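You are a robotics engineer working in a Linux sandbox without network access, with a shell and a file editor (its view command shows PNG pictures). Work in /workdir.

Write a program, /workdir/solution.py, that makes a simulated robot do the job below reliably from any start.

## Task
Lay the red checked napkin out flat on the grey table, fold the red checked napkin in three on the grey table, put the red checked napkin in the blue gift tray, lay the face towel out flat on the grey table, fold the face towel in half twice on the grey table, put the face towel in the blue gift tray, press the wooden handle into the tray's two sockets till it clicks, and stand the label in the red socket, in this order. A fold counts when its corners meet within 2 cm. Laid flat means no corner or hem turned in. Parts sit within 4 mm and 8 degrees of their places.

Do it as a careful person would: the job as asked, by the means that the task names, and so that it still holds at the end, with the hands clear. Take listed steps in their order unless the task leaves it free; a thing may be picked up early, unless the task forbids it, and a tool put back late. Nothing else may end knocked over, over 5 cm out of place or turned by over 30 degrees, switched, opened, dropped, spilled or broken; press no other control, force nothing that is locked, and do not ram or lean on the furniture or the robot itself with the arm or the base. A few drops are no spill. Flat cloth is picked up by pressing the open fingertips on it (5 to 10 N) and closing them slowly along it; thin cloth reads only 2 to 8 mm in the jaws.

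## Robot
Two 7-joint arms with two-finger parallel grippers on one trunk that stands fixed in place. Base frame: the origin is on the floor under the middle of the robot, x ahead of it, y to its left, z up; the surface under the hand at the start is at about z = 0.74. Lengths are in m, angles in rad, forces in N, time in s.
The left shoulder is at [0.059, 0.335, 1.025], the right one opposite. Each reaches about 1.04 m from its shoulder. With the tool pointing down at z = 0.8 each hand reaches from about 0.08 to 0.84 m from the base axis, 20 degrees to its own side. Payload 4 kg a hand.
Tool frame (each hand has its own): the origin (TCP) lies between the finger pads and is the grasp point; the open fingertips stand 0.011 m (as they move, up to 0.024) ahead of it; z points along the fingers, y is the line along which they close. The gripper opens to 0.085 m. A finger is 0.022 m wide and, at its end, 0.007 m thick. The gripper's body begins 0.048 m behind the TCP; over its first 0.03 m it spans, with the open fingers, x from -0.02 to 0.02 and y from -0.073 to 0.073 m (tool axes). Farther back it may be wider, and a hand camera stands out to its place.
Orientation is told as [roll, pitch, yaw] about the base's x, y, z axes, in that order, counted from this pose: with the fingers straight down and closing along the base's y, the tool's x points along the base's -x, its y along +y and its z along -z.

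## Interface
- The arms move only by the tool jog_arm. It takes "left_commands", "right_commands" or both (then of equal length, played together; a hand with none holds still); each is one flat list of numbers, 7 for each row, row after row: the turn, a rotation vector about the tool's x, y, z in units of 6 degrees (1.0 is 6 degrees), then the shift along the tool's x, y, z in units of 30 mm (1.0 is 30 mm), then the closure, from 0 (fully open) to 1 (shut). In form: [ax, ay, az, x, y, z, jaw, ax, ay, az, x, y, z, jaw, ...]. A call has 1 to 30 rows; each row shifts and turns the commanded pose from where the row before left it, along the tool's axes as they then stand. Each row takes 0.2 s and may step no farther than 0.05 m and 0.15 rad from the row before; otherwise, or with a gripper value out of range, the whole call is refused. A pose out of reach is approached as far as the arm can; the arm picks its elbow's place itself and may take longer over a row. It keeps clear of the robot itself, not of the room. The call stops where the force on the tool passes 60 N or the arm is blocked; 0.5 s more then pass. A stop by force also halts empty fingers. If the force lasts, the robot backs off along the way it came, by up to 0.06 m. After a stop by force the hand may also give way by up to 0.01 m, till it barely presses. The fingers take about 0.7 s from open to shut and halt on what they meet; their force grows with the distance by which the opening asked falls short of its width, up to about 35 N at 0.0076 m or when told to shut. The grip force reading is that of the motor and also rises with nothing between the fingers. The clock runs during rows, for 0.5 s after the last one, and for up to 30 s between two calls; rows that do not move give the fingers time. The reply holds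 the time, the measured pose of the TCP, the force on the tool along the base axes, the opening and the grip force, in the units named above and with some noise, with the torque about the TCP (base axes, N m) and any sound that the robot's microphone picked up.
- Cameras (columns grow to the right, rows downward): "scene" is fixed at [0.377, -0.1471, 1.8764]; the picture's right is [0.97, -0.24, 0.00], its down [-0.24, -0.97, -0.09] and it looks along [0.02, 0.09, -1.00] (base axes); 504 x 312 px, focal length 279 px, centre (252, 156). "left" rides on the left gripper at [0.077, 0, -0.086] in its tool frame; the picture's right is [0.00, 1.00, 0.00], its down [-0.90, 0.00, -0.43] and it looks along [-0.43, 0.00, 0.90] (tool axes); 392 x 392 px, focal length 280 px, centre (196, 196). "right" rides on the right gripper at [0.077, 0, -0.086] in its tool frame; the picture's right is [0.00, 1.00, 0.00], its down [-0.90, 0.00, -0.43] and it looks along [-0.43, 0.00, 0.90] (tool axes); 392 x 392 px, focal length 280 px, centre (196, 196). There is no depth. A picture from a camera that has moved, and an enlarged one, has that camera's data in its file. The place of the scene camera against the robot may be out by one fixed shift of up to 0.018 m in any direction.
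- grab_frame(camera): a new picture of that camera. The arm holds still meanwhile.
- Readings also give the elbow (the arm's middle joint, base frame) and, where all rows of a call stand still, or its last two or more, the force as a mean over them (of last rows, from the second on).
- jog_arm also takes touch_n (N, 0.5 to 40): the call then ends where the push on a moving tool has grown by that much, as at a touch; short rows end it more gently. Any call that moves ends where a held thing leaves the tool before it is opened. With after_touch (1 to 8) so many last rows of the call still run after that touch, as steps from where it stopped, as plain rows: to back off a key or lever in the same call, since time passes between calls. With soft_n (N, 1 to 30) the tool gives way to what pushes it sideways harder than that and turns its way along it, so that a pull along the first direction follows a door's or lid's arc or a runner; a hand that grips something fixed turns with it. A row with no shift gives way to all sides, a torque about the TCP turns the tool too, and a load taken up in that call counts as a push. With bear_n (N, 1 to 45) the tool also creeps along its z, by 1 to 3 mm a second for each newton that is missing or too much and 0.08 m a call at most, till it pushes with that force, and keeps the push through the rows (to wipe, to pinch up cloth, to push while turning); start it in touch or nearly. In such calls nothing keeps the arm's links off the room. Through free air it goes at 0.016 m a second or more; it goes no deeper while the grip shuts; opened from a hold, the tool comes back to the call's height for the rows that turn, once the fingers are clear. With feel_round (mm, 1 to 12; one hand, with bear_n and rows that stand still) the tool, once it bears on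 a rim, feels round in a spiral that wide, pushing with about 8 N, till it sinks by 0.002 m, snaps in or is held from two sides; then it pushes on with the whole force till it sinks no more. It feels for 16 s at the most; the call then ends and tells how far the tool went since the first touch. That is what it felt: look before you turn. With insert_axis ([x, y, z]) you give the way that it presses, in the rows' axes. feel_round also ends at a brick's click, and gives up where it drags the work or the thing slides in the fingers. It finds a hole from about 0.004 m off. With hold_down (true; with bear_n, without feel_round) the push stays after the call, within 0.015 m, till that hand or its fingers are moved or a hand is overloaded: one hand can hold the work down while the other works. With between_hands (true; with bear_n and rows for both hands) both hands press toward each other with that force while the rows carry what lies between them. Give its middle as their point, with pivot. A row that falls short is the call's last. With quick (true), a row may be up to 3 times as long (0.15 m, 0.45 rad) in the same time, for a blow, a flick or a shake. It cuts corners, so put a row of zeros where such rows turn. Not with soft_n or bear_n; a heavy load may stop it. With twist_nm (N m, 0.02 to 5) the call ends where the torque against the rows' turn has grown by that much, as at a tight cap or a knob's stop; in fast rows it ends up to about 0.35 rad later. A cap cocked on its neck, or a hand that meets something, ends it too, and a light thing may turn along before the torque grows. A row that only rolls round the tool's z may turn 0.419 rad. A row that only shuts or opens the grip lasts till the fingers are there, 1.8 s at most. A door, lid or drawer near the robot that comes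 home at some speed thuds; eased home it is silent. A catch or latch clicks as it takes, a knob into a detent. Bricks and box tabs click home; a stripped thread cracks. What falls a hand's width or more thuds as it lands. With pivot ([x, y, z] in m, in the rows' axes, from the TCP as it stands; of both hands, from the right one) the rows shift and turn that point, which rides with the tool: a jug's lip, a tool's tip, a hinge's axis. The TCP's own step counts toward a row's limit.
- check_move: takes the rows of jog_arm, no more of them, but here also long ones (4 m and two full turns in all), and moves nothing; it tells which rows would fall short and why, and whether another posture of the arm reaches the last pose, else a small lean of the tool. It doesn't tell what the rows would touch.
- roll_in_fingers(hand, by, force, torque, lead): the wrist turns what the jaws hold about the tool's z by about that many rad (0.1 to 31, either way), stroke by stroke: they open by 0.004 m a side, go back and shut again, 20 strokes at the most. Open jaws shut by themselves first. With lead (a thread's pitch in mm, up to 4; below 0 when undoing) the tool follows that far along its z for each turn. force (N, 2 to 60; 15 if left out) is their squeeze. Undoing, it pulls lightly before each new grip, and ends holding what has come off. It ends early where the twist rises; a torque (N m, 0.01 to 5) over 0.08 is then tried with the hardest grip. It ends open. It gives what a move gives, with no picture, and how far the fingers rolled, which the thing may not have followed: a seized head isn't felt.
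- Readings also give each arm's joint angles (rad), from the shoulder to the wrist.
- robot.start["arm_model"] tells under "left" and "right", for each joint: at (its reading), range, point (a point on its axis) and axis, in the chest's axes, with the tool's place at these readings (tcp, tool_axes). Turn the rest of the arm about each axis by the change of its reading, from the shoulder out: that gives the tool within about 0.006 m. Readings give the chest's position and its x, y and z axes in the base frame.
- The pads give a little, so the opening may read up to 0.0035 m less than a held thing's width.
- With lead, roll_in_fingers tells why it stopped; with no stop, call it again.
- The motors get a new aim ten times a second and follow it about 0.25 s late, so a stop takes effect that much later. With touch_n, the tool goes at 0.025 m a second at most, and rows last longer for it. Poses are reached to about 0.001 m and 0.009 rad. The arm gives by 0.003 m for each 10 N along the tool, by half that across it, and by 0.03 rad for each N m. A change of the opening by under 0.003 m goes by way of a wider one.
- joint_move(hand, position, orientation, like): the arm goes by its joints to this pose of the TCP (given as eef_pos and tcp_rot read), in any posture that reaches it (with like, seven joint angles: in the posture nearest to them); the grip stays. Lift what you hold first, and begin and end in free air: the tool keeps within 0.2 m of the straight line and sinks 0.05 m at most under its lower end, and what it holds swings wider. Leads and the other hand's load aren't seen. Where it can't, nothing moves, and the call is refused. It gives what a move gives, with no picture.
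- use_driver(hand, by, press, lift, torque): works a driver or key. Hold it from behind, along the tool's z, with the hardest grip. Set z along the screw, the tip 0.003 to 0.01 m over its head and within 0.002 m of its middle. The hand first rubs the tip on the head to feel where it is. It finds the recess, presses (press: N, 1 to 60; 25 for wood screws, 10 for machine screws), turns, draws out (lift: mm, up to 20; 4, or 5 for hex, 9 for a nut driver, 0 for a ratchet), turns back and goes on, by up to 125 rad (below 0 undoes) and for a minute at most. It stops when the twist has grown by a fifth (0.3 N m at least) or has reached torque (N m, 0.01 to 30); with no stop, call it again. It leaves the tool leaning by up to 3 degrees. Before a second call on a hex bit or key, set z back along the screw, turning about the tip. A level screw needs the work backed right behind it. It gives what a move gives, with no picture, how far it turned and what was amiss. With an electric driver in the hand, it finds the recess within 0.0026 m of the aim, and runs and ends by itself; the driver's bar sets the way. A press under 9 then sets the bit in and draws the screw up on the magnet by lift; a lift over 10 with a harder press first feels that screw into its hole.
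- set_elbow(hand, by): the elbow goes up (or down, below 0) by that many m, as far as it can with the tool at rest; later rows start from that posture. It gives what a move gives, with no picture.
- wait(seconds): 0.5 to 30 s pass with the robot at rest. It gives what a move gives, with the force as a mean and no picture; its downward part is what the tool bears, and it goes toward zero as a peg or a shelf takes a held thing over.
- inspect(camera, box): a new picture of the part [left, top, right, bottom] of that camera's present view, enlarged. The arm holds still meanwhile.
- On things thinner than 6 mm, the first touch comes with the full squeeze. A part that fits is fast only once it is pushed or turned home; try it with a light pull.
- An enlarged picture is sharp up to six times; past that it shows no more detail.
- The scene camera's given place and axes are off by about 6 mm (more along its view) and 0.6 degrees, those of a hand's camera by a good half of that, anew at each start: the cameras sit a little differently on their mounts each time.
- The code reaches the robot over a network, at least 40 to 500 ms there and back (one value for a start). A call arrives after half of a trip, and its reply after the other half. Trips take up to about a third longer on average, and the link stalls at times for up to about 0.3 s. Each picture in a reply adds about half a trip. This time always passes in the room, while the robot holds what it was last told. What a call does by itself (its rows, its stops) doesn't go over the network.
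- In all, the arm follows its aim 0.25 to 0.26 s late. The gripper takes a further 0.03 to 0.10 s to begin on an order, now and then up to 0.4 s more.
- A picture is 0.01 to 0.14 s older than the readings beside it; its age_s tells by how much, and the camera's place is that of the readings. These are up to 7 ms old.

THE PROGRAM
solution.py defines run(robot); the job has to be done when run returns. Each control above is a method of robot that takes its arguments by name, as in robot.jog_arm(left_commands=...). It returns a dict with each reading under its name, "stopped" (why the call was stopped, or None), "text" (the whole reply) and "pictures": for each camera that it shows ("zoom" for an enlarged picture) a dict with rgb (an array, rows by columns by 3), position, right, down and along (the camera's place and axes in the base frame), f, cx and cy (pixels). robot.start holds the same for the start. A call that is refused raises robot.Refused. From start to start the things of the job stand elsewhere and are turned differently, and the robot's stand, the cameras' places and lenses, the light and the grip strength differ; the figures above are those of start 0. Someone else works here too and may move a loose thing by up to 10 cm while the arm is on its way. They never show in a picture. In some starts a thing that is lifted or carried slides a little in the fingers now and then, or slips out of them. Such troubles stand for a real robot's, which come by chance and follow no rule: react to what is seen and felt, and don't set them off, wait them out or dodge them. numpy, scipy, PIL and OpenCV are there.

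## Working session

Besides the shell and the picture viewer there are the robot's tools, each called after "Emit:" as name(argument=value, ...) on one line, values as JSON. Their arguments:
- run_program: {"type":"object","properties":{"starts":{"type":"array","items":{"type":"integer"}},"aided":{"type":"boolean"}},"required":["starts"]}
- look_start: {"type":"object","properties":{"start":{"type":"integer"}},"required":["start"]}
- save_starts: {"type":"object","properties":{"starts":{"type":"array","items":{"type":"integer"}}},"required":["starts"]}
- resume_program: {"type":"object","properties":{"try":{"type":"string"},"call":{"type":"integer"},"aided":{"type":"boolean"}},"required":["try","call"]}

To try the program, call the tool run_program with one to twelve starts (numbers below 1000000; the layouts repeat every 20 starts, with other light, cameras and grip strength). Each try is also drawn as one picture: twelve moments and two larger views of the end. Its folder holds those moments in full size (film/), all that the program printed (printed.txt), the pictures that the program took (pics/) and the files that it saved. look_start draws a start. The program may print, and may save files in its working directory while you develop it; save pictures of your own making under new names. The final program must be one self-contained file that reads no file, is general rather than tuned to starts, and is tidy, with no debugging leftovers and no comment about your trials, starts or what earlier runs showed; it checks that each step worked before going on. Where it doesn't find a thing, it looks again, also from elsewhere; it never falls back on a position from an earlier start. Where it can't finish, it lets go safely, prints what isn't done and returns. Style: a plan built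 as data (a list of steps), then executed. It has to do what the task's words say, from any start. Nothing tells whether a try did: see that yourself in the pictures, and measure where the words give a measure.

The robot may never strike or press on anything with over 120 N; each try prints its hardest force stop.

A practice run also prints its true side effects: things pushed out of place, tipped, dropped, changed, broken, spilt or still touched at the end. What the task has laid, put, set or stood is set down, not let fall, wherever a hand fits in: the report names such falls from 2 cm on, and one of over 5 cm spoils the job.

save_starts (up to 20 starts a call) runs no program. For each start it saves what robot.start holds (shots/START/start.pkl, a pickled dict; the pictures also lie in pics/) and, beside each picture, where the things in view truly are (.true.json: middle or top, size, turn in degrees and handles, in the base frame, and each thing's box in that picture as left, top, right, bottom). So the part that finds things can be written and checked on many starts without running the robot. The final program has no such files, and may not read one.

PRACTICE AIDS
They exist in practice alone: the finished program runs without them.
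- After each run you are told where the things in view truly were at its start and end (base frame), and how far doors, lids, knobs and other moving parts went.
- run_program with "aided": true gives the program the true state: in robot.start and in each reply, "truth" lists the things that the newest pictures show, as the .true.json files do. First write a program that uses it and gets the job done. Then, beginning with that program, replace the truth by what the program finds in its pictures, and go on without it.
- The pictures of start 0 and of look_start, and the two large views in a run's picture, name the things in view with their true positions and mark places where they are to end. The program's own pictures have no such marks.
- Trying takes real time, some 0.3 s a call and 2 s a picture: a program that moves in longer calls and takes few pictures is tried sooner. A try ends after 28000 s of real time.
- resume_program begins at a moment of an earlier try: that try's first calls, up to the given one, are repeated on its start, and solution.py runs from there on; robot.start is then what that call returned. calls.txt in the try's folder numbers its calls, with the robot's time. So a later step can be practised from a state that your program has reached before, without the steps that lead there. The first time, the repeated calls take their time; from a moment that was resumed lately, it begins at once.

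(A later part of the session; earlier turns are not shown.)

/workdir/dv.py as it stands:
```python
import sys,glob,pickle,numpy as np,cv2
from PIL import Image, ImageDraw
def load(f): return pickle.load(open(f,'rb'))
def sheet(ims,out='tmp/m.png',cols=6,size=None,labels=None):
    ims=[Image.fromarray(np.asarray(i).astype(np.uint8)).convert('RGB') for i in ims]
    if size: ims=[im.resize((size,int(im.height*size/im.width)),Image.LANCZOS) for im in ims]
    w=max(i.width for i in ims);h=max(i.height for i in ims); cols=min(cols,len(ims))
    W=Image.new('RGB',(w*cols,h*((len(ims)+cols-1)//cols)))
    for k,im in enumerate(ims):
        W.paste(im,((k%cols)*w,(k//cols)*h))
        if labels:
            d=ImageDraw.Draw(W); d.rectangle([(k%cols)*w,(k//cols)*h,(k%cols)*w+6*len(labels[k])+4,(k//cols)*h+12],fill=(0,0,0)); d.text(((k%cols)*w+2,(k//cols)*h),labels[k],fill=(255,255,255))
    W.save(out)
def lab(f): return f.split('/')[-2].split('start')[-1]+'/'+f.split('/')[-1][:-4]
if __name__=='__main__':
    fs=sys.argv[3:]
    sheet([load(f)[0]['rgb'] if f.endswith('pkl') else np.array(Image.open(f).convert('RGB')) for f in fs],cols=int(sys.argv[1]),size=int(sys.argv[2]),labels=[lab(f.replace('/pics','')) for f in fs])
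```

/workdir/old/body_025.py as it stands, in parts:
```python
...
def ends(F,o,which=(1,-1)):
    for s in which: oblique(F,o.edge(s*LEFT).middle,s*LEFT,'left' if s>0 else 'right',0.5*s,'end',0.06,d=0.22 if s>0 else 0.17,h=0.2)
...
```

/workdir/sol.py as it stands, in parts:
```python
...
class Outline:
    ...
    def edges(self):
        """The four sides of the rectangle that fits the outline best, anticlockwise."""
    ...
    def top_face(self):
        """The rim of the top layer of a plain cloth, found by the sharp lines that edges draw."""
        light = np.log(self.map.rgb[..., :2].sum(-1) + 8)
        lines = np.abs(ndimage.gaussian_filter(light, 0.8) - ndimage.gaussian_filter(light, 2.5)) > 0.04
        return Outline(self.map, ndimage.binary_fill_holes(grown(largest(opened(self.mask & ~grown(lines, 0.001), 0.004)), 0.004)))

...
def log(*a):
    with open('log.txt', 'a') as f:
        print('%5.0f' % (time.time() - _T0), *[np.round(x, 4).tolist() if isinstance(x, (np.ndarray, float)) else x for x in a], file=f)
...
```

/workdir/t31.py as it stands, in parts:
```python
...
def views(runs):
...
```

```bash
cd /workdir; cat src/54_fold.py; sed -n '/def top_face/,/^    def [a-z_]*(self/p' src/30_outline.py; cat t32.py
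```

```text
Fold = namedtuple("Fold", "edge pinch thickness offset parts")      # offset: where the edge lands, from its opposite one

RIDGE = 0.018                                 # how high a pinch stands up between the fingers
HEM_SCOOP = Pinch(0.055, -0.006, 8, 0.13)     # the outer finger stands on the table and sweeps up all the layers
STRIP_SCOOP = Pinch(0.05, -0.004, 8, 0.08)
SQUARE_SCOOP = Pinch(0.05, -0.008, 8, 0.25)
# The inner layer of a second fold comes out too long; the first fold shifts it, so that both its ends share the excess.
FIRST_FOLD = Fold(AHEAD, TOWEL.pinch, 0.0006, (0.009, -0.011), (2, 1))
SECOND_FOLD = Fold(LEFT, HEM_SCOOP, 0.0055, (-0.002, -0.007), (2, 2))


class Folding(Spreading):
    """Folds a flat cloth and brings it into the tray."""

    def check_shape(self, slack=0.0):
        """Looks at the cloth, which has to lie as the rectangle that its folds make."""
        edges = sorted(self.look().edges(), key=lambda e: e.length)
        errors = [e.length - self.cloth.side / n - 0.002 for e, n in zip(edges, np.repeat(self.parts, 2))]
        draw(self.outline, [], 'o'); log('#shape', self.parts, np.round(np.array(errors) * 1000), round(max(e.fault for e in edges) * 1000)); record(self)
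        if max(*np.abs(errors), *(e.fault for e in edges)) > 0.017 + slack:
            raise StepFailed("the corners of the %s do not meet" % self.cloth.name)

    def pick_up(self, grip_for, thickness):
        """Pinches the cloth with the grip chosen for its outline, and tells both. A vain pinch leaves it as it lay."""
        for _ in range(3):
            if self.outline is None:
                self.check_shape()
            outline, grip = self.outline, grip_for(self.outline)
            if grip is None:
                break
            log('fold', tuple(grip.pinch), np.round(list(grip.poses.values()), 2).tolist())
            if self.take(grip, 2, thickness):
                return outline, grip
            if self.arms.holders():
                self.press_open(grip, self.arms.holders())
            self.let_go(grip.poses)
        self.awkward = True
        raise StepFailed("the %s is not to be pinched with all its layers" % self.cloth.name)

    def bear(self, paths, **options):
        """Moves the hands that hold the cloth."""
        reply = self.arms.move(paths, **options)
        if reply["stopped"] or not all(map(self.arms.holding, paths)):
            state(self.arms, 'hang', list(paths))
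            self.at = tips_of(self.arms.aim[next(iter(paths))])[:2]
            raise StepFailed("the %s slipped out of the fingers" % self.cloth.name)

    def glide(self, grip, lines, path, speed=0.08):
        """Goes through (way, height) along each hand's line (start, direction)."""
        self.bear({h: [fingertips_at(start + way * s, TABLE_Z + z, *grip.poses[h][3:5]) for s, z in path]
                   for h, (start, way) in lines.items()}, speed=speed)

    def lines_across(self, outline, edge, grip, offset=(0, 0)):
        """For each hand, the line from its place on this edge to the matching place on the opposite one."""
        lines = {}
        for hand, bite in grip.bites.items():
            start, end = (min((b.at for b in e.bites(0.0155)), key=lambda at: abs((at - bite.at) @ edge.way))
                          for e in (edge, outline.edge(edge.inward)))
            lines[hand] = start, (end + 1.2 * np.array(offset) - start) / self.cloth.side
        return lines

    def release(self, outward, sweep):
        """Opens the fingers of both hands, and lets the inner ones tip the standing fold outward."""
        arms = self.arms
        state(arms, 'down')
        arms.hold({h: 0.02 if sweep else 0.05 for h in HANDS})
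        if sweep:
            arms.move({h: shifted(arms.aim[h], *(outward * sweep)) for h in HANDS}, speed=0.05)
        middle = np.mean([arms.aim[h][:2] for h in HANDS], axis=0)
        arms.move({h: [shifted(arms.aim[h], dz=0.05), shifted(arms.aim[h], *(0.03 * unit(arms.aim[h][:2] - middle)), 0.14)] for h in HANDS})

    def fold_in_half(self, fold):
        side, level = self.cloth.side, self.cloth.thickness * self.layers * 2
        radius = side / 2 - fold.pinch.margin - fold.pinch.gap
        outline, grip = self.pick_up(lambda o: self.steady_grip(o.edge(fold.edge).bites(0.014), fold.pinch, -2 * radius * fold.edge), fold.thickness)
        edge = outline.edge(fold.edge)
        self.glide(grip, self.lines_across(outline, edge, grip, V.get(fold.parts, fold.offset)),
                   [(side / 2 - radius * np.cos(t), level + max(0.004, 0.7 * radius * np.sin(t))) for t in np.linspace(0, np.pi, 9)[1:]])
        self.release(edge.inward, 0)
        self.parts, self.at = fold.parts, outline.middle + edge.inward * side / 4
        self.check_shape()

    def hem_below(self, hand, start, way):
        """How far along this line the cloth on the table begins, seen from the hand that holds its upper part."""
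        here = tips_of(self.arms.aim[hand])[:2]
        m = Map(self.worker.picture(hand), TABLE_Z + 0.002, (here[0] - 0.13, here[0] + 0.13), (here[1] - 0.13, here[1] + 0.13))
        points = m.place(np.argwhere(self.cloth.mask(m))) - start
        aside = np.abs(points @ left_of(unit(way)))
        firsts = [(points[np.abs(aside - d) < 0.001] @ way).min(initial=1.0) / (way @ way) for d in np.arange(0.016, 0.06, 0.002)]
        return float(np.percentile(firsts, 35))

    def fold_in_three(self):
        """Lifts the cloth at a third of its length, lays the long part out and folds back over it with the short part tucked in."""
        third = self.cloth.side / 3
        drop = third - RIDGE
        outline, grip = self.pick_up(lambda o: self.steady_grip(o.edge(AHEAD).bites(0.014), Pinch(2 * RIDGE, drop, 7, 0), -0.07 * AHEAD), 0.0006)
        edge = outline.edge(AHEAD)
        lines, first = self.lines_across(outline, edge, grip), edge.middle[0] - 0.535
        self.glide(grip, lines, [(third + RIDGE, 0.06), (first, third + drop + 0.014)], 0.1)
        self.settle(HANDS)
        self.glide(grip, lines, [(first + 0.004, third + drop + 0.004), (first + third + 0.016, drop), (first + 0.045, 0.052)], 0.06)
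        hems = {h: np.clip(self.hem_below(h, *lines[h]), first - 0.03, first + 0.02) for h in HANDS}
        log('# hems', np.array(list(hems.values())) - first)
        lines = {h: (start + way * hems[h], way) for h, (start, way) in lines.items()}
        self.glide(grip, lines, [(RIDGE + 0.012, 0.03), (RIDGE, 3 * self.cloth.thickness + 0.003)], 0.06)
        self.release(-edge.inward, 0.025)
        self.parts, self.at = (3, 1), edge.middle + edge.inward * (first + third / 2)
        self.check_shape()

    def check_in_tray(self, tray, floor):
        self.at, self.base = tray.middle, floor
        self.check_shape(0.005)
        tray = self.things.find_tray()
        if (np.abs(tray.local(self.outline.ring)) > [tray.length / 2, tray.width / 2]).any():
            raise StepFailed("the %s hangs over the tray's rim" % self.cloth.name)

    def strip_into_tray(self):
        """Lets the strip hang from both hands by its closed edge, turns it to run along the tray and lays it across the floor."""
        def turn_for(outline):
            return nearest_turn(tray.angle - bearing(outline.edge(AHEAD).way), QUARTER, np.pi)

        arms, tray = self.arms, self.things.find_tray()
        outline, grip = self.pick_up(lambda o: self.steady_grip(o.edge(AHEAD).bites(0.02), STRIP_SCOOP, -0.15 * LEFT, turn_for(o) + 0.3), 0.0026)
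        edge, turn = outline.edge(AHEAD), turn_for(outline)
        left, right = (tips_of(arms.aim[h])[:2] for h in HANDS)
        middle, half = (left + right) / 2, (left - right) / 2
        drop, outward = self.cloth.side / 3 - grip.pinch.gap - grip.pinch.margin + 0.003, -heading(bearing(edge.inward) + turn)
        touch, high = tray.at(-0.015) - outward * 0.057, tray.top + drop + 0.05
        stations = [(middle + edge.inward * 0.03, 0, TABLE_Z + drop + 0.01), (middle + edge.inward * 0.03, 0, high)]
        stations += [(middle + (touch - middle) * t ** 2, t, high) for t in np.linspace(0, 1, 7)[1:]]
        stations += [(touch, 1, TRAY_FLOOR + drop + 0.025), (touch + outward * (drop + 0.012), 1, TRAY_FLOOR + 0.022),
                     (touch + outward * (drop + 0.02), 1, TRAY_FLOOR + 0.011)]
        paths = {h: [self.worker.reaching(h, centre + SIDE[h] * (np.linalg.norm(half) - 0.001) * heading(bearing(half) + turn * t), z,
                                          arms.aim[h][3] + turn * t, arms.aim[h][4] * (1 - t)) for centre, t, z in stations] for h in HANDS}
        self.bear({h: p[:-2] for h, p in paths.items()}, speed=0.12, spin=0.45)
        state(arms, 'hang')
        self.settle(HANDS)
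        arms.move({h: p[-2:] for h, p in paths.items()}, speed=0.06)
        self.release(outward, 0.025)
        arms.move({"left": shifted(arms.aim["left"], 0, 0.2, 0.06), "right": shifted(arms.aim["right"], dz=0.1)})
        self.check_in_tray(tray, TRAY_FLOOR)

    def square_into_tray(self):
        """Lets the folded cloth hang by its last crease and lays it along the tray, on top of what lies there."""
        arms, hand, tray, floor = self.arms, "right", self.things.find_tray(), TRAY_FLOOR + 0.008
        outline, grip = self.pick_up(lambda o: self.one_hand_grip(Bite(o.edge(LEFT).middle, o.edge(LEFT).inward), SQUARE_SCOOP, [hand]), 0.008)
        here, inward, length = arms.aim[hand], outline.edge(LEFT).inward, outline.edge(AHEAD).length
        drop, yaw = length - grip.pinch.gap - grip.pinch.margin, nearest_turn(tray.angle - QUARTER, -0.9, np.pi)
        start, along = tips_of(here)[:2], -self.inner_side(grip, hand) * heading(yaw + QUARTER)
        touch = tray.middle - along * (length / 2 + 0.005)
        path = [fingertips_at(start + inward * drop * (1 - np.cos(t)) * 0.7, TABLE_Z + 0.02 + drop * np.sin(t), here[3]) for t in (0.5, 1, QUARTER)]
        path += [shifted(path[-1], dz=0.075), fingertips_at(touch, TABLE_Z + drop + 0.095, yaw), fingertips_at(touch, floor + drop + 0.03, yaw)]
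        self.bear({hand: path}, speed=0.12, spin=0.6)
        state(arms, 'hang', [hand])
        self.settle([hand])
        level = floor + self.layers * self.cloth.thickness
        arms.move({hand: [fingertips_at(touch + along * (drop + 0.015) * np.sin(t), level + (floor + drop + 0.03 - level) * (1 - t / QUARTER), yaw)
                          for t in np.linspace(0, QUARTER, 6)[1:]]}, speed=0.07)
        state(arms, 'down', [hand])
        self.work_fingers(grip, [hand], grip.pinch.gap)
        arms.move({hand: shifted(arms.aim[hand], dz=0.15)})
        self.check_in_tray(tray, floor)
    def top_face(self):
        """The rim of the top layer of a plain cloth, found by the sharp lines that edges draw."""
        light = np.log(self.map.rgb[..., :2].sum(-1) + 8)
        lines = np.abs(ndimage.gaussian_filter(light, 0.8) - ndimage.gaussian_filter(light, 2.5)) > 0.04
        return Outline(self.map, ndimage.binary_fill_holes(grown(largest(opened(self.mask & ~grown(lines, 0.001), 0.004)), 0.004)))

    def tucks(self):
from t31 import *
ims=[];labs=[]
for name,parts,tray,o in views(sys.argv[2:]):
    if (parts==(2,1))!=(sys.argv[1]=='H'): continue
    f=o.top_face(); im=np.clip(o.map.rgb,0,255).astype(np.uint8).copy()
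    w=(-AHEAD,LEFT) if tray else (-LEFT,-AHEAD)
    def corner(o): 
        return max((e.ends[0] for e in o.edges()),key=lambda p:p@(w[0]+w[1]))
    a,b=corner(o),corner(f); d=(a-b)*1e3
    for p in f.ring[::3]: im[tuple(np.round(o.map.cell(p)).astype(int))]=(255,0,0)
    for p,c in((a,(0,0,255)),(b,(255,0,0))): cv2.circle(im,tuple(int(v) for v in o.map.cell(p)[::-1]),2,c,-1)
    r=np.argwhere(o.mask); lo,hi=r.min(0)-12,r.max(0)+8; im=im[max(lo[0],0):hi[0],max(lo[1],0):hi[1]][::-1,::-1]
    c=np.zeros((185,320 if parts==(2,1) else 185,3),np.uint8); im=im[:185,:c.shape[1]]; c[:im.shape[0],:im.shape[1]]=im
    ims.append(c); labs.append(name+' %.0f %.0f'%(d@w[0],d@w[1]))
    side=lambda o:[ (o.edge(x).length-0.1385)*1e3 for x in w]
    print(name,'tray ' if tray else 'table','short %.0f %.0f'%(d@w[0],d@w[1]),'outer len',np.round(side(o)),'face len',np.round(side(f)),'fault %.0f %.0f'%(max(e.fault for e in o.edges())*1e3,max(e.fault for e in f.edges())*1e3))
sheet(ims,cols=6 if sys.argv[1]=='H' else 9,labels=labs)
```

```bash
cd /workdir; cat src/52_spread.py; cat body.py
```

```text
Lay = namedtuple("Lay", "trail tip trust turned")     # where a laid cloth trails, the tip it was held by, if that is a corner
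Choice = namedtuple("Choice", "worth bites whole_hem trust")
SHORTEST_HEM = 0.112                          # that both hands can pinch side by side


class Spreading(ClothWork):
    """Turns a heap into a flat square, by taking it up at the best corners and hems that show and drawing it out."""

    awkward = False                           # whether it has been found to lie where it cannot be pinched

    def settle(self, hands):
        self.arms.hold({h: 0 for h in hands}, 4)

    def lay_by_tip(self, hand, yaw, trust):
        """Lets the cloth hang from this hand and draws it along the table."""
        arms, x, y = self.arms, 0.45, self.lane - 0.16
        here = arms.aim[hand]
        length = self.cloth.side * 1.41 - 0.045
        start = fingertips_at((x, y), TABLE_Z + length + 0.02, yaw)
        arms.move({hand: [shifted(here, dz=np.clip(start[2] - here[2], 0, 0.2)),
                          np.r_[here[:2] * 0.7 + start[:2] * 0.3, start[2] + 0.03, here[3] * 0.7 + yaw * 0.3, 0, 0],
                          shifted(start, dz=0.03)]}, speed=0.2)
        state(arms, 'hang', [hand])
        if arms.holding(hand):
            self.settle([hand])
            arms.move({hand: [start] + [fingertips_at((x, y + length * np.sin(t)), TABLE_Z + 0.012 + (length + 0.008) * (1 - t / QUARTER), yaw)
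                                        for t in np.linspace(0, QUARTER, 6)[1:]]}, speed=0.14)
        self.at = np.array([x, self.lane + 0.02])
        trust *= arms.holding(hand)
        self.let_go([hand])
        return Lay(-LEFT, np.array([x, y + length + 0.02]), trust, False)

    def carry(self, stations, **options):
        poses = [side_by_side(np.array(s[0]), *s[1:]) for s in stations]
        return self.arms.move({h: [p[h] for p in poses] for h in HANDS}, **options)

    def spacing(self):
        return np.linalg.norm(tips_of(self.arms.measured("left")) - tips_of(self.arms.measured("right")))

    def lay_by_hem(self, grip, whole_hem, turn_over):
        """Lifts the cloth by two points of its rim, pulls it taut and draws it out over the table."""
        arms, side = self.arms, self.cloth.side
        left, right = (tips_of(arms.aim[h])[:2] for h in HANDS)
        middle, spacing = (left + right) / 2, np.linalg.norm(left - right)
        turn = nearest_turn(bearing(left - right) - QUARTER, 0)
        twists = np.array([arms.aim[h][3] - turn - SIDE[h] * QUARTER for h in HANDS])
        way = np.sign(heading(turn + twists[0]) @ grip.bites["left"].inward) * (1 if turn_over else -1)
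        centre, top = np.array([0.49, self.lane]), TABLE_Z + side + 0.06
        self.carry([(middle + (centre - middle) * t * t, TABLE_Z + 0.1 + (top - TABLE_Z - 0.1) * min(1, 1.5 * t),
                     turn * (1 - t), spacing, twists * (1 - t)) for t in np.linspace(0, 1, 7)], speed=0.18)
        if not whole_hem and len(arms.holders()) == 2:
            self.carry([(centre, top, 0, s) for s in np.linspace(spacing, side * 1.45, 5)[1:]], speed=0.025, touch_n=3)
            log('stretched', spacing, self.spacing())
            spacing = self.spacing() - 0.008
            self.carry([(centre, top, 0, spacing)])
        state(arms, 'hang')
        y = self.lane + max(0.0, spacing - side) / 2
        length = side if spacing < side * 1.05 else side * 0.8
        start, end = (0.34, 0.385 + length) if way > 0 else (0.68, (0.62 if whole_hem else 0.645) - min(length, 0.263))
        if len(arms.holders()) == 2:
            self.carry([((start, y), top, 0, spacing)], speed=0.15)
            self.settle(HANDS)
        if len(arms.holders()) == 2:
            path = [(start + (end - start) * np.sin(t), 0.02 + (length - 0.02) * (1 - t / QUARTER)) for t in np.linspace(0, QUARTER, 6)]
            self.carry([((x, y), TABLE_Z + z, 0, spacing) for x, z in path + [(end, self.cloth.thickness + 0.005)]], speed=0.13)
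            state(arms, 'down')
        held = arms.holders()
        if len(held) == 1 and arms.aim[held[0]][2] > TABLE_Z + 0.06:
            arms.move({other(held[0]): self.worker.parked(other(held[0]))}, {other(held[0]): FULL_OPENING})
            return self.lay_by_tip(held[0], 0.0, 0.6)
        self.at = np.array([0.5, y])
        if len(held) == 2 and not turn_over:
            self.press_open(grip, HANDS)
        self.let_go(HANDS)
        return Lay(-way * AHEAD, None, 0.0, turn_over)

    def hem_trust(self, outline, corner, k, length):
        """From 0 to 1: how likely this stretch of the rim is a hem and not a crease."""
        inward = left_of(corner.ways[k]) * (1, -1)[k]
        return outline.along_checks(corner.at, corner.ways[k], max(length, 0.02), inward) if self.cloth.checked else 0.85

    def corner_trust(self, outline, lay):
        """From 0 to 1 for each tip of the outline: how likely it is a corner of the cloth."""
        trust = {}
        for c in outline.corners:
            hems = [self.hem_trust(outline, c, k, min(c.lengths[k], 0.045)) for k in (0, 1)]
            trust[c] = max(c.squareness * np.sqrt(hems[0] * hems[1]), 0.1)
            if lay and lay.tip is not None:
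                if (outline.ring @ lay.trail).max() - c.at @ lay.trail < 0.01:
                    trust[c] = max(trust[c], 0.35)
                if np.linalg.norm(c.at - lay.tip) < 0.04:
                    trust[c] = max(trust[c], 0.7 * lay.trust)
        return trust

    def hem_choices(self, outline, trust):
        """Ways to take the cloth up by a corner and a second point of its hem."""
        side = self.cloth.side
        for c, k in itertools.product(outline.corners, (0, 1)):
            run, length = c.runs[k], c.lengths[k]
            if not 0.04 < length < side + 0.02:
                continue
            way = unit(run[-1] - c.at) if length > SHORTEST_HEM else c.ways[k]
            inward = left_of(way) * (1, -1)[k]
            partner = max([trust[d] for d in outline.corners if np.linalg.norm(d.at - run[-1]) < 0.02], default=0)
            share = min(length / side, 1)
            worth = np.sqrt(trust[c] * self.hem_trust(outline, c, k, length)) * (0.1 + 0.6 * share + 0.6 * partner * share ** 8)
            second = c.at + way * (max(length, SHORTEST_HEM) - 0.016)
            for depth in (0.0, 0.01, 0.02, 0.03):
                if outline.covers(second + np.outer(depth + np.array([0.006, 0.02, 0.04]), inward)):
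                    bites = [Bite(c.at + way * 0.016, inward), Bite(second + inward * depth, inward)]
                    yield Choice(worth * (1 - 8 * depth), bites, share > 0.96, trust[c])
                    break

    def choices(self, outline, lay):
        """The ways to take the cloth up: by one tip, by a hem, or by two corners."""
        side, trust = self.cloth.side, self.corner_trust(outline, lay)
        tips = {c: Bite(c.at + c.inward * 0.012, c.inward) for c in outline.corners}
        spread = np.clip((outline.area / side ** 2 - 0.3) / 0.3, 0, 1)
        found = [Choice(1e-4, [Bite(outline.middle - way * 0.024, way)], False, 0.0) for way in (AHEAD, LEFT)]
        for c, tip in tips.items():
            worth = 0.07 + 0.07 * trust[c] + 0.04 * (outline.middle - c.at) @ c.inward / side
            again = lay and lay.tip is not None and np.linalg.norm(c.at - lay.tip) < 0.04
            found.append(Choice(worth * (1 - 0.7 * spread) * (0.6 if again else 1), [tip], False, trust[c]))
        if outline.area < 0.24 * side ** 2 or self.base != TABLE_Z or outline.middle[1] > self.lane + 0.2:
            return found
        found += self.hem_choices(outline, trust)
        for c, d in itertools.combinations(outline.corners, 2):
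            span = np.linalg.norm(c.at - d.at) / side
            if 0.35 < span < 1.03:
                found.append(Choice((0.45 + 0.4 * span) * trust[c] * trust[d], [tips[c], tips[d]], False, trust[c]))
        return found

    def best_grip(self, outline, lay, whim):
        """The most promising choice that the hands can reach. Some chance keeps it from repeating a vain one."""
        def rated(choice):
            places = np.array([b.at for b in choice.bites])
            worth = choice.worth * (1 - 0.2 * unit(places[0] - places[-1])[0] ** 2) * np.exp(whim * self.worker.chance.normal())
            if lay and lay.tip is None and (places @ lay.trail).max() < (outline.ring @ lay.trail).min() + 0.04:
                worth *= 0.1 if lay.turned else 0.6
            elif lay and lay.turned and (places @ lay.trail).min() < (outline.ring @ lay.trail).min() + 0.04:
                worth *= 0.4
            return choice._replace(worth=worth)

        best = None
        for choice in sorted(map(rated, self.choices(outline, lay)), key=lambda c: -c.worth):
            if best and choice.worth < best[1].worth:
                break
            bites = choice.bites
            grip = self.lifting_grip(bites, self.cloth.pinch) if len(bites) == 2 else self.one_hand_grip(bites[0], self.cloth.pinch)
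            if grip is not None:
                worth = choice.worth * (1 - 0.8 * max(abs(p[4]) for p in grip.poses.values()) * (len(bites) == 1))
                if not best or worth > best[1].worth:
                    best = grip, choice._replace(worth=worth)
        if not best:
            raise StepFailed("no hand can reach the " + self.cloth.name)
        choice = best[1]; bites = choice.bites
        log('choice', choice.worth, [np.round(b.at, 3).tolist() for b in bites], choice.whole_hem, choice.trust, whim)
        draw(outline, [b.at + b.inward * d for b in bites for d in (0, 0.02)], 'o')
        return best

    def take_up_and_lay(self, outline, lay, whim, turn_over):
        """One round of unfolding."""
        grip, choice = self.best_grip(outline, lay, whim)
        if not self.take(grip):
            self.let_go(grip.poses)
            return None
        self.base, self.parts = TABLE_Z, (1, 1)
        if len(grip.poses) == 2:
            if turn_over: log('#flip')
            return self.lay_by_hem(grip, choice.whole_hem, turn_over)
        (hand, p), = grip.poses.items()
        yaw = 0.0 if self.inner_side(grip, hand) < 0 else np.pi
        if lay and lay.tip is not None and np.linalg.norm(lay.tip - p[:2]) < 0.07:
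            yaw = self.worker.chance.uniform(0.6, 2.6)
        return self.lay_by_tip(hand, SIDE[hand] * max(yaw, 0.3 * (hand == "right")), choice.trust)

    def slide(self, edge, tucks):
        """Draws the cloth over the table by fingertips pressed on one hem, which pulls out pleats and sets it square."""
        arms, outward = self.arms, -np.sign(edge.inward[0])
        goal = np.array([0.672 if outward > 0 else 0.337, self.lane])
        insets = [0.02 + max([1.41 * np.linalg.norm(b - a) for a, b in tucks if np.linalg.norm(a - end) < 0.01], default=0) for end in edge.ends]
        grip = self.steady_grip(edge.bites(insets), PRESS, goal - edge.middle)
        draw(self._o, [b.at for b in edge.bites(insets)], 'o'); log('#slide')
        if grip is None or not self.come_over(grip):
            return
        self.press_on(grip.poses, PRESS)
        ends = {h: goal + SIDE[h] * LEFT * (np.linalg.norm(b.at - edge.middle) + 0.002) for h, b in grip.bites.items()}
        arms.move({h: shifted(arms.aim[h], *(spot_of(Bite(ends[h], -outward * AHEAD), PRESS) - spot_of(b, PRESS)))
                   for h, b in grip.bites.items()}, speed=0.05, bear_n=PRESS.force)
        state(arms, 'slid')
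        arms.move({h: shifted(arms.aim[h], dz=0.12) for h in HANDS})
        self.at = self.at + goal - edge.middle

    def turn_out(self, place, rim):
        """One finger holds the cloth down while the other one catches a turned-in flap, lifts it over and presses it out."""
        hinge, inward = np.clip(np.linalg.norm(rim - place) + 0.003, 0.014, 0.036), unit(rim - place)
        travel = 2 * hinge + 0.007
        pinch = Pinch(np.clip(0.083 - travel, 0.004, 0.024), travel + 0.005, 4, 0)
        grip = self.one_hand_grip(Bite(place, inward), pinch)
        draw(self._o, [place, rim], 'o'); log('#rub%.0f' % (np.linalg.norm(rim - place) * 1000), grip is not None)
        if grip is None or not self.come_over(grip):
            return
        self.press_on(grip.poses, pinch)
        (hand, p), = grip.poses.items()
        gone = np.linspace(0, travel, int(travel / 0.0036) + 1)[1:]
        rise = np.interp(gone, [0.011, 0.5 * hinge + 0.009, hinge + 0.006, 1.5 * hinge + 0.005, travel], [0, 0.4, 0.6, 0.45, -0.04]) * min(hinge, 0.022)
        rolls = -self.inner_side(grip, hand) * np.arcsin(rise / (pinch.gap + gone + 0.007))
        held, offset = place + inward * (pinch.margin + pinch.gap), self.arms.aim[hand] - p
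        track = [fingertips_at(held - inward * gap / 2 * np.cos(roll), self.top(), p[3], p[4], roll, gap) + offset
                 for gap, roll in zip(pinch.gap + gone, rolls)]
        self.arms.play({hand: track + track[-1:] * 4}, {hand: np.r_[pinch.gap + gone, [pinch.gap + travel] * 4]}, bear_n=pinch.force)
        state(self.arms, 'rubbed', [hand])
        self.arms.move({hand: shifted(self.arms.aim[hand], dz=0.12)})

    def is_flat(self, outline, slack):
        side = self.cloth.side
        return outline.area > (0.97 - 5 * slack) * side ** 2 and all(
            abs(e.length - side) < 0.01 + slack and e.fault < FLAT_WITHIN + slack for e in outline.edges())

    def is_in_lane(self, outline):
        far = outline.edge(AHEAD)
        return abs(far.inward[1]) < 0.2 and abs(outline.middle[1] - self.lane) < 0.035 and outline.middle[0] > 0.458 and far.middle[0] < 0.686

    def spread(self):
        """Goes on until the cloth is seen to lie flat and square in the lane."""
        lay, slid, tried, best, vain = None, False, [], 0.0, 0
        for count in range(80):
            outline = self._o = self.outline or self.look()
            flat, share = self.is_flat(outline, np.interp(count, [20, 60], [0, 0.003])), outline.area / self.cloth.side ** 2
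            if flat and self.is_in_lane(outline) and (count or not self.awkward):
                draw(outline, [], 'o')
                self.base, self.parts, self.awkward = TABLE_Z, (1, 1), False
                return
            if self.arms.reading['time'] > V['limit']: break
            self.outline = None
            trail = lay.trail if lay and lay.tip is None else AHEAD * np.sign(0.51 - outline.middle[0]) if flat else None
            tucks, turned = outline.tucks() if share > 0.78 else [], bool(lay and lay.turned)
            fresh = [(a, b) for a, b in tucks if len(tried) < 5 and not any(
                np.linalg.norm(a - c) < 0.025 and abs(np.linalg.norm(b - a) - np.linalg.norm(d - c)) < 0.004 for c, d in tried)]
            if not slid and not turned and trail is not None and share > 0.8 and abs(outline.edge(trail).inward[1]) < 0.5:
                self.slide(outline.edge(trail), tucks)
                slid = True
            elif fresh and (turned or share > 0.87):
                for tuck in fresh:
                    self.turn_out(*tuck)
                tried += fresh
            else:
                best, vain = max(best, share), 0 if share > best + 0.02 else vain + 1
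                small = any(np.linalg.norm(a - b) < 0.028 for a, b in tucks)
                turn_over = bool(tried and tucks) and not turned and (small or vain > 0) and share > 0.92
                lay = self.take_up_and_lay(outline, lay, min(0.05 + 0.04 * vain, 0.25), turn_over)
                slid, tried = False, []
        raise StepFailed("the %s does not come to lie flat" % self.cloth.name)
def adjusted(W, plan):
    V.update(limit=1650, mat=0.025, record=True)
    def again():
        if W.arms.reading['time'] > 1250:
            log('#skip')
            return
        for s in plan[8:12]:
            if not attempt(W, s): break
        else:
            n = plan[5].action.__self__
            return
        raise StepFailed('second cycle')
    return plan[:12] + [Step('towel again', again, 3, 4)] + plan[12:]
run=guarded(run)
```

```bash
cd /workdir; cat t31.py; python3 t32.py S 030 | cut -c1-120; grep -H "#stack" runs/030_start*/log.txt | awk '{print $1,$NF}' | tr '\n' ' '
```

```text
# interior edges of folded towels
import pickle,numpy as np,sys,re,glob
from sol import *
from dv import sheet
def views(runs):
    for run in runs:
      for d in sorted(glob.glob(f'runs/{run}_start*')):
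        k=d.split('start')[1]; L=open(d+'/log.txt').read().split('\n'); step=''
        for i,l in enumerate(L):
            if '#step' in l: step=l
            if '#top' in l and ('(2, ' in L[i-1]):
                parts=(2,2) if '(2, 2)' in L[i-1] else (2,1); tray='tray' in step and 'towel' in step and parts==(2,2)
                v,r=load_view(f'{d}/v{int(l.split()[-1]):03d}.pkl')
                z=0.74+0.004*parts[0]*parts[1]
                c=v.on_level(np.array(v.rgb.shape[:2])/2,z)
                if c[1]<-0.33: z+=0.011
                m=Map(v,z,(c[0]-0.2,c[0]+0.2),(c[1]-0.2,c[1]+0.2)); o=Outline(m,towel_mask(m))
                yield f'{run}/{k}/{l.split()[-1]}',parts,z>0.76,o
def steps(o):
    light=np.log(o.map.rgb[...,:2].sum(-1)+8)
    g=ndimage.gaussian_gradient_magnitude
    fine=ndimage.gaussian_filter(light,0.8)-ndimage.gaussian_filter(light,2.5)
    return np.abs(fine), g(light,0.9)
if __name__=='__main__':
    C=list(views(sys.argv[2:])); ims=[];labs=[]
    for name,parts,tray,o in C:
        if (parts==(2,1))!=(sys.argv[1]=='H'): continue
        f,g=steps(o); depth=cv2.distanceTransform(o.mask.astype(np.uint8),cv2.DIST_L2,5)
        r=np.argwhere(o.mask); a,b=r.min(0)-4,r.max(0)+4; s=np.s_[max(a[0],0):b[0],max(a[1],0):b[1]]
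        im=np.dstack([np.clip(f/0.03,0,1)*255*(depth>2)]*3); im[(np.abs(depth-20)<0.6)]=(255,0,0)
        im=im[s][::-1,::-1].astype(np.uint8); c=np.zeros((170,310 if parts==(2,1) else 170,3),np.uint8); im=im[:170,:c.shape[1]]; c[:im.shape[0],:im.shape[1]]=im
        ims.append(c); labs.append(name+' %.0f'%(1e3*np.sort(f[depth>22])[-25]))
    sheet(ims,cols=6 if sys.argv[1]=='H' else 10,labels=labs)
030/140/99 table short 11 5 outer len [-3.  8.] face len [-7. -5.] fault 5 6
030/140/104 tray  short 13 2 outer len [ 0. 11.] face len [-4. -2.] fault 10 6
030/140/120 table short 2 5 outer len [-2.  9.] face len [-8.  5.] fault 5 6
030/140/125 tray  short 12 0 outer len [-5. 16.] face len [-6.  8.] fault 6 9
030/142/115 table short 2 5 outer len [-2.  8.] face len [-9.  4.] fault 6 6
030/142/120 tray  short 9 1 outer len [-3. 11.] face len [-4.  1.] fault 7 8
030/142/136 table short -1 -1 outer len [-6.  0.] face len [-5.  0.] fault 8 12
030/142/141 tray  short -4 -0 outer len [-3.  8.] face len [-3. 12.] fault 5 11
030/143/77 table short 2 5 outer len [-4.  0.] face len [-14.  -3.] fault 5 6
030/143/82 tray  short 11 1 outer len [-4.  5.] face len [ -6. -10.] fault 6 6
030/143/101 table short 5 9 outer len [8. 5.] face len [-4. -2.] fault 8 9
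030/143/106 tray  short 11 2 outer len [1. 7.] face len [-2. -8.] fault 12 6
030/146/106 table short 4 6 outer len [-4.  8.] face len [-10.   1.] fault 6 7
030/146/111 tray  short 13 -0 outer len [-5.  7.] face len [-6. -8.] fault 6 6
030/146/130 table short 11 4 outer len [4. 6.] face len [-1. -7.] fault 9 5
030/146/135 tray  short 12 1 outer len [7. 5.] face len [ -0. -11.] fault 12 8
030/148/71 table short 3 5 outer len [-2.  4.] face len [-9. -0.] fault 4 6
030/148/76 tray  short 14 1 outer len [-2. 16.] face len [-3.  5.] fault 9 7
030/148/96 table short 8 2 outer len [-3.  6.] face len [-5. -3.] fault 5 7
030/148/101 tray  short 18 2 outer len [-3. 11.] face len [ -4. -10.] fault 6 7
030/149/148 table short 9 11 outer len [-3.  9.] face len [-12.  -2.] fault 6 13
030/149/153 tray  short 25 1 outer len [ 1. 12.] face len [  4. -15.] fault 10 8
030/153/127 table short 7 11 outer len [-2.  6.] face len [-14.  -3.] fault 6 9
030/153/132 tray  short 16 1 outer len [-7.  9.] face len [-8. -5.] fault 5 9
030/154/120 table short -0 5 outer len [-5.  6.] face len [-10.   4.] fault 5 6
030/154/125 tray  short 4 1 outer len [-7.  6.] face len [-8.  1.] fault 6 8
030/154/144 table short 8 20 outer len [-8.  8.] face len [-29.  -3.] fault 7 9
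030/154/149 tray  short 16 -0 outer len [-5. 17.] face len [-3.  0.] fault 6 7
030/156/127 table short -3 8 outer len [-8.  1.] face len [-17.   3.] fault 7 7
030/156/132 tray  short 10 -1 outer len [-2.  2.] face len [-1. -8.] fault 6 9
030/159/89 table short 16 7 outer len [-5. -7.] face len [-10. -24.] fault 7 9
030/159/94 tray  short -0 0 outer len [-7.  2.] face len [-8.  4.] fault 9 19
030/159/116 table short -7 2 outer len [ 1. -1.] face len [-3.  6.] fault 7 18
030/159/121 tray  short 30 4 outer len [2. 5.] face len [ -3. -23.] fault 11 9
runs/030_start140/log.txt: 100 runs/030_start140/log.txt: 105 runs/030_start140/log.txt: 121 runs/030_start140/log.txt: 126 runs/030_start142/log.txt: 116 runs/030_start142/log.txt: 121 runs/030_start142/log.txt: 137 runs/030_start142/log.txt: 142 runs/030_start143/log.txt: 78 runs/030_start143/log.txt: 83 runs/030_start143/log.txt: 102 runs/030_start143/log.txt: 107 runs/030_start146/log.txt: 107 runs/030_start146/log.txt: 112 runs/030_start146/log.txt: 131 runs/030_start146/log.txt: 136 runs/030_start148/log.txt: 72 runs/030_start148/log.txt: 77 runs/030_start148/log.txt: 97 runs/030_start148/log.txt: 102 runs/030_start149/log.txt: 149 runs/030_start149/log.txt: 154 runs/030_start153/log.txt: 128 runs/030_start153/log.txt: 133 runs/030_start154/log.txt: 121 runs/030_start154/log.txt: 126 runs/030_start154/log.txt: 145 runs/030_start154/log.txt: 150 runs/030_start156/log.txt: 128 runs/030_start156/log.txt: 133 runs/030_start159/log.txt: 90 runs/030_start159/log.txt: 95 runs/030_start159/log.txt: 117 runs/030_start159/log.txt: 122 
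```

View /workdir/tmp/m.png

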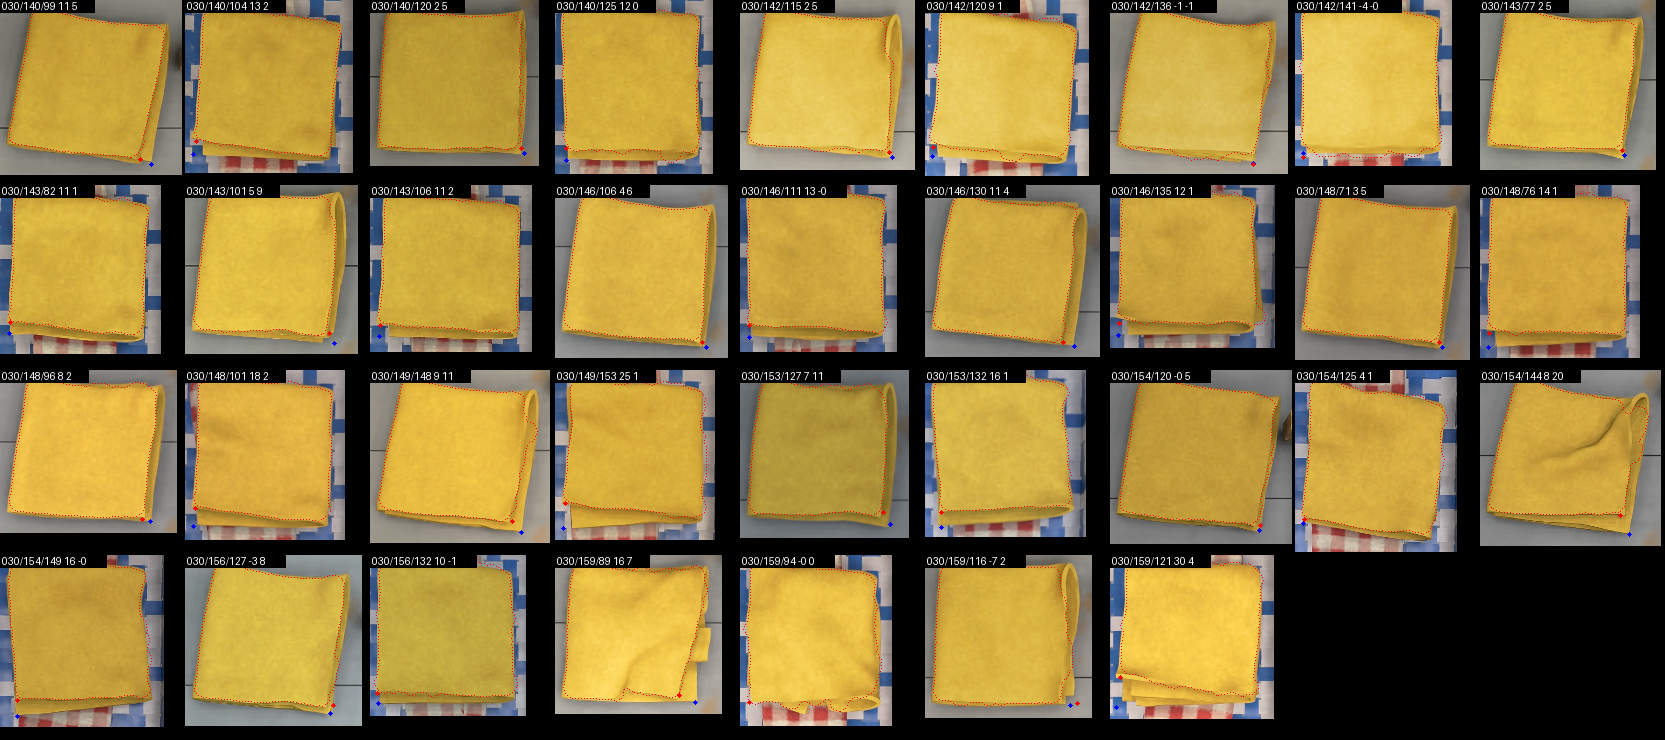

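```bash
cd /workdir; cat > t35.py <<'E'
from t31 import *
for name,parts,tray,o in views(sys.argv[1:]):
    f=o.top_face()
    C=np.array([e.ends[0] for e in o.edges()]); D=np.array([e.ends[0] for e in f.edges()])
    ws=[(-1,-1),(-1,1),(1,1),(1,-1)] if not tray else [(-1,1),(1,1),(1,-1),(-1,-1)]
    d=[np.linalg.norm(C[np.argmax(C@w)]-D[np.argmax(D@w)])*1e3 for w in ws]
    print(name,parts,'tray ' if tray else 'table',np.round(d),'fault %.0f %.0f'%(max(e.fault for e in o.edges())*1e3,max(e.fault for e in f.edges())*1e3),'area %.2f'%(f.area/o.area))
E
python3 t35.py 030 029 | sort -k3,4 -s | awk '{print}' | cut -c1-100 > tmp/a.txt; grep "(2, 1)" tmp/a.txt; grep "(2, 2) table" tmp/a.txt; grep "tray" tmp/a.txt
python3 - <<'E'
import glob,re,collections,numpy as np
R=collections.defaultdict(list)
for f in glob.glob('runs/030_start*/log.txt'):
    step=''
    for l in open(f):
        if '#step' in l: step=l.split(None,3)[3].strip()
        if ' lifted ' in l: R[step].append(float(re.search(r'open ([-\d.]+)',l).group(1))*1e3)
for k,v in R.items(): print(k,len(v),np.percentile(v,[0,5,10,25,50,75,100]).round(1))
E
```

```text
030/140/97 (2, 1) table [81. 58.  1.  2.] fault 11 10 area 0.47
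030/140/118 (2, 1) table [12.  9.  1.  1.] fault 16 8 area 0.95
030/142/76 (2, 1) table [1. 1. 2. 1.] fault 16 18 area 0.99
030/142/78 (2, 1) table [0. 1. 2. 1.] fault 21 22 area 0.99
030/142/99 (2, 1) table [3. 2. 1. 1.] fault 20 17 area 0.99
030/142/113 (2, 1) table [1. 7. 3. 1.] fault 8 8 area 0.99
030/142/134 (2, 1) table [2. 7. 1. 1.] fault 8 8 area 0.99
030/143/75 (2, 1) table [2. 9. 1. 1.] fault 8 6 area 0.97
030/143/99 (2, 1) table [ 5. 20.  2.  1.] fault 9 6 area 0.91
030/146/96 (2, 1) table [69. 73.  2.  1.] fault 18 6 area 0.47
030/146/104 (2, 1) table [ 8. 10.  1.  1.] fault 11 6 area 0.95
030/146/128 (2, 1) table [ 1. 10.  2.  1.] fault 4 6 area 0.97
030/148/69 (2, 1) table [2. 8. 2. 1.] fault 6 7 area 0.97
030/148/94 (2, 1) table [2. 7. 1. 1.] fault 10 7 area 0.97
030/149/118 (2, 1) table [75. 74.  3.  3.] fault 10 6 area 0.46
030/149/120 (2, 1) table [43. 44.  0.  6.] fault 10 7 area 0.69
030/149/122 (2, 1) table [42. 46.  1.  4.] fault 32 8 area 0.70
030/149/138 (2, 1) table [1. 5. 1. 0.] fault 40 39 area 0.98
030/149/146 (2, 1) table [1. 9. 2. 0.] fault 11 7 area 0.98
030/153/90 (2, 1) table [68. 57.  2.  1.] fault 20 9 area 0.53
030/153/92 (2, 1) table [71. 55.  1.  2.] fault 16 9 area 0.54
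030/153/94 (2, 1) table [72. 56.  1.  2.] fault 18 8 area 0.54
030/153/125 (2, 1) table [ 2. 10.  2.  1.] fault 14 8 area 0.97
030/154/118 (2, 1) table [13. 18.  2.  2.] fault 11 5 area 0.93
030/154/142 (2, 1) table [ 2. 12.  1.  1.] fault 12 5 area 0.97
030/156/125 (2, 1) table [ 2. 11.  1.  1.] fault 11 6 area 0.97
030/159/87 (2, 1) table [39. 37.  0.  5.] fault 8 14 area 0.71
030/159/114 (2, 1) table [83. 61.  1.  3.] fault 11 4 area 0.47
029/120/100 (2, 1) table [ 1. 10.  2.  1.] fault 10 5 area 0.97
029/121/81 (2, 1) table [17.  7.  3.  1.] fault 12 6 area 0.93
029/122/98 (2, 1) table [1. 8. 1. 1.] fault 12 6 area 0.98
029/122/100 (2, 1) table [1. 4. 1. 1.] fault 15 13 area 0.99
029/125/86 (2, 1) table [1. 5. 1. 1.] fault 10 7 area 0.98
029/127/96 (2, 1) table [1. 2. 1. 1.] fault 9 9 area 0.99
029/130/78 (2, 1) table [1. 8. 1. 1.] fault 8 5 area 0.98
029/131/89 (2, 1) table [1. 8. 1. 1.] fault 9 6 area 0.98
029/132/69 (2, 1) table [0. 4. 0. 0.] fault 7 6 area 0.99
029/134/125 (2, 1) table [1. 1. 0. 1.] fault 7 9 area 1.00
029/134/127 (2, 1) table [2. 2. 1. 1.] fault 12 16 area 1.00
029/134/133 (2, 1) table [11.  7.  1.  2.] fault 12 9 area 0.95
029/137/76 (2, 1) table [1. 5. 1. 2.] fault 7 5 area 0.97
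030/140/99 (2, 2) table [12.  2.  2.  7.] fault 5 6 area 0.90
030/140/120 (2, 2) table [5. 3. 2. 5.] fault 5 6 area 0.92
030/142/115 (2, 2) table [ 5.  1.  1. 14.] fault 6 6 area 0.90
030/142/136 (2, 2) table [2. 2. 2. 6.] fault 8 12 area 0.95
030/143/77 (2, 2) table [ 6.  2.  1. 11.] fault 5 6 area 0.90
030/143/101 (2, 2) table [10.  3.  1. 12.] fault 8 9 area 0.88
030/146/106 (2, 2) table [ 7.  3.  1. 10.] fault 6 7 area 0.90
030/146/130 (2, 2) table [12.  2.  3. 13.] fault 9 5 area 0.88
030/148/71 (2, 2) table [6. 2. 1. 9.] fault 4 6 area 0.91
030/148/96 (2, 2) table [8. 3. 2. 9.] fault 5 7 area 0.91
030/149/148 (2, 2) table [14.  5.  1.  4.] fault 6 13 area 0.88
030/153/127 (2, 2) table [13.  2.  1. 11.] fault 6 9 area 0.87
030/154/120 (2, 2) table [5. 5. 1. 6.] fault 5 6 area 0.93
030/154/144 (2, 2) table [22.  2.  1.  5.] fault 7 9 area 0.86
030/156/127 (2, 2) table [8. 2. 1. 9.] fault 7 7 area 0.92
030/159/89 (2, 2) table [17.  1.  1.  3.] fault 7 9 area 0.89
030/159/116 (2, 2) table [ 7.  1.  1. 20.] fault 7 18 area 0.91
029/120/102 (2, 2) table [11.  1.  2.  6.] fault 5 6 area 0.90
029/121/83 (2, 2) table [9. 3. 1. 8.] fault 8 8 area 0.93
029/122/102 (2, 2) table [27.  7.  3. 14.] fault 9 13 area 0.80
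029/125/88 (2, 2) table [20.  6.  1.  9.] fault 6 5 area 0.84
029/127/98 (2, 2) table [14.  7.  1.  7.] fault 7 6 area 0.87
029/130/80 (2, 2) table [16.  3.  1. 14.] fault 5 10 area 0.85
029/131/91 (2, 2) table [10.  7.  1.  8.] fault 4 7 area 0.90
029/132/71 (2, 2) table [9. 5. 1. 7.] fault 4 11 area 0.93
029/134/135 (2, 2) table [18.  3.  1.  5.] fault 4 8 area 0.91
029/137/78 (2, 2) table [16.  3.  1. 13.] fault 5 11 area 0.85
030/140/104 (2, 2) tray  [13.  0.  1.  5.] fault 10 6 area 0.93
030/140/125 (2, 2) tray  [12.  3.  1.  3.] fault 6 9 area 0.95
030/142/120 (2, 2) tray  [9. 0. 2. 8.] fault 7 8 area 0.95
030/142/141 (2, 2) tray  [4. 1. 1. 1.] fault 5 11 area 1.00
030/143/82 (2, 2) tray  [12.  3.  1.  8.] fault 6 6 area 0.91
030/143/106 (2, 2) tray  [12.  3.  1.  7.] fault 12 6 area 0.92
030/146/111 (2, 2) tray  [13.  2.  1.  9.] fault 6 6 area 0.93
030/146/135 (2, 2) tray  [13.  3.  1. 12.] fault 12 8 area 0.90
030/148/76 (2, 2) tray  [15.  3.  1.  8.] fault 9 7 area 0.93
030/148/101 (2, 2) tray  [18.  3.  1.  4.] fault 6 7 area 0.91
030/149/153 (2, 2) tray  [25.  3.  4.  4.] fault 10 8 area 0.92
030/153/132 (2, 2) tray  [16.  2.  3. 11.] fault 5 9 area 0.91
030/154/125 (2, 2) tray  [4. 1. 2. 7.] fault 6 8 area 0.96
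030/154/149 (2, 2) tray  [16.  1.  2.  6.] fault 6 7 area 0.92
030/156/132 (2, 2) tray  [10.  1.  4.  6.] fault 6 9 area 0.95
030/159/94 (2, 2) tray  [0. 2. 4. 3.] fault 9 19 area 0.96
030/159/121 (2, 2) tray  [30.  2.  2.  4.] fault 11 9 area 0.88
029/120/107 (2, 2) tray  [17.  4.  5. 17.] fault 7 9 area 0.87
029/121/88 (2, 2) tray  [28.  0.  4. 18.] fault 20 9 area 0.87
029/122/107 (2, 2) tray  [27.  3.  4. 14.] fault 12 10 area 0.85
029/125/93 (2, 2) tray  [15.  3.  1.  9.] fault 6 6 area 0.90
029/127/103 (2, 2) tray  [33.  3.  1.  6.] fault 13 10 area 0.84
029/130/85 (2, 2) tray  [20.  1.  2. 13.] fault 11 5 area 0.87
029/131/96 (2, 2) tray  [9. 2. 2. 5.] fault 6 8 area 0.94
029/132/76 (2, 2) tray  [15.  1.  4.  7.] fault 6 9 area 0.93
029/134/140 (2, 2) tray  [20.  0.  2.  9.] fault 14 7 area 0.90
029/137/83 (2, 2) tray  [17.  1.  4. 21.] fault 16 10 area 0.84
lay the red checked napkin out flat 226 [ 0.   0.8  1.5  1.8  2.1  2.4 44.5]
fold the red checked napkin in three 32 [1.5 1.6 1.6 1.9 2.  2.2 2.7]
put the red checked napkin in the tray 29 [ 1.9  2.6  2.7  2.9  3.3  4.2 10.4]
lay the face towel out flat 215 [0.  0.  0.  2.9 4.  4.6 9.6]
fold the face towel in half 49 [0.  1.6 3.2 3.5 3.9 4.1 6. ]
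fold the face towel in half again 46 [ 3.8  4.3  4.4  6.1  7.2  7.8 11. ]
put the face towel in the tray 17 [ 9.3  9.5  9.5  9.6 10.1 10.9 14.1]
press the wooden handle into the tray's sockets 10 [6.5 6.6 6.7 6.7 6.8 6.9 7.1]
stand the label in the red socket 8 [2.5 2.6 2.7 4.1 4.6 4.8 5.1]
```

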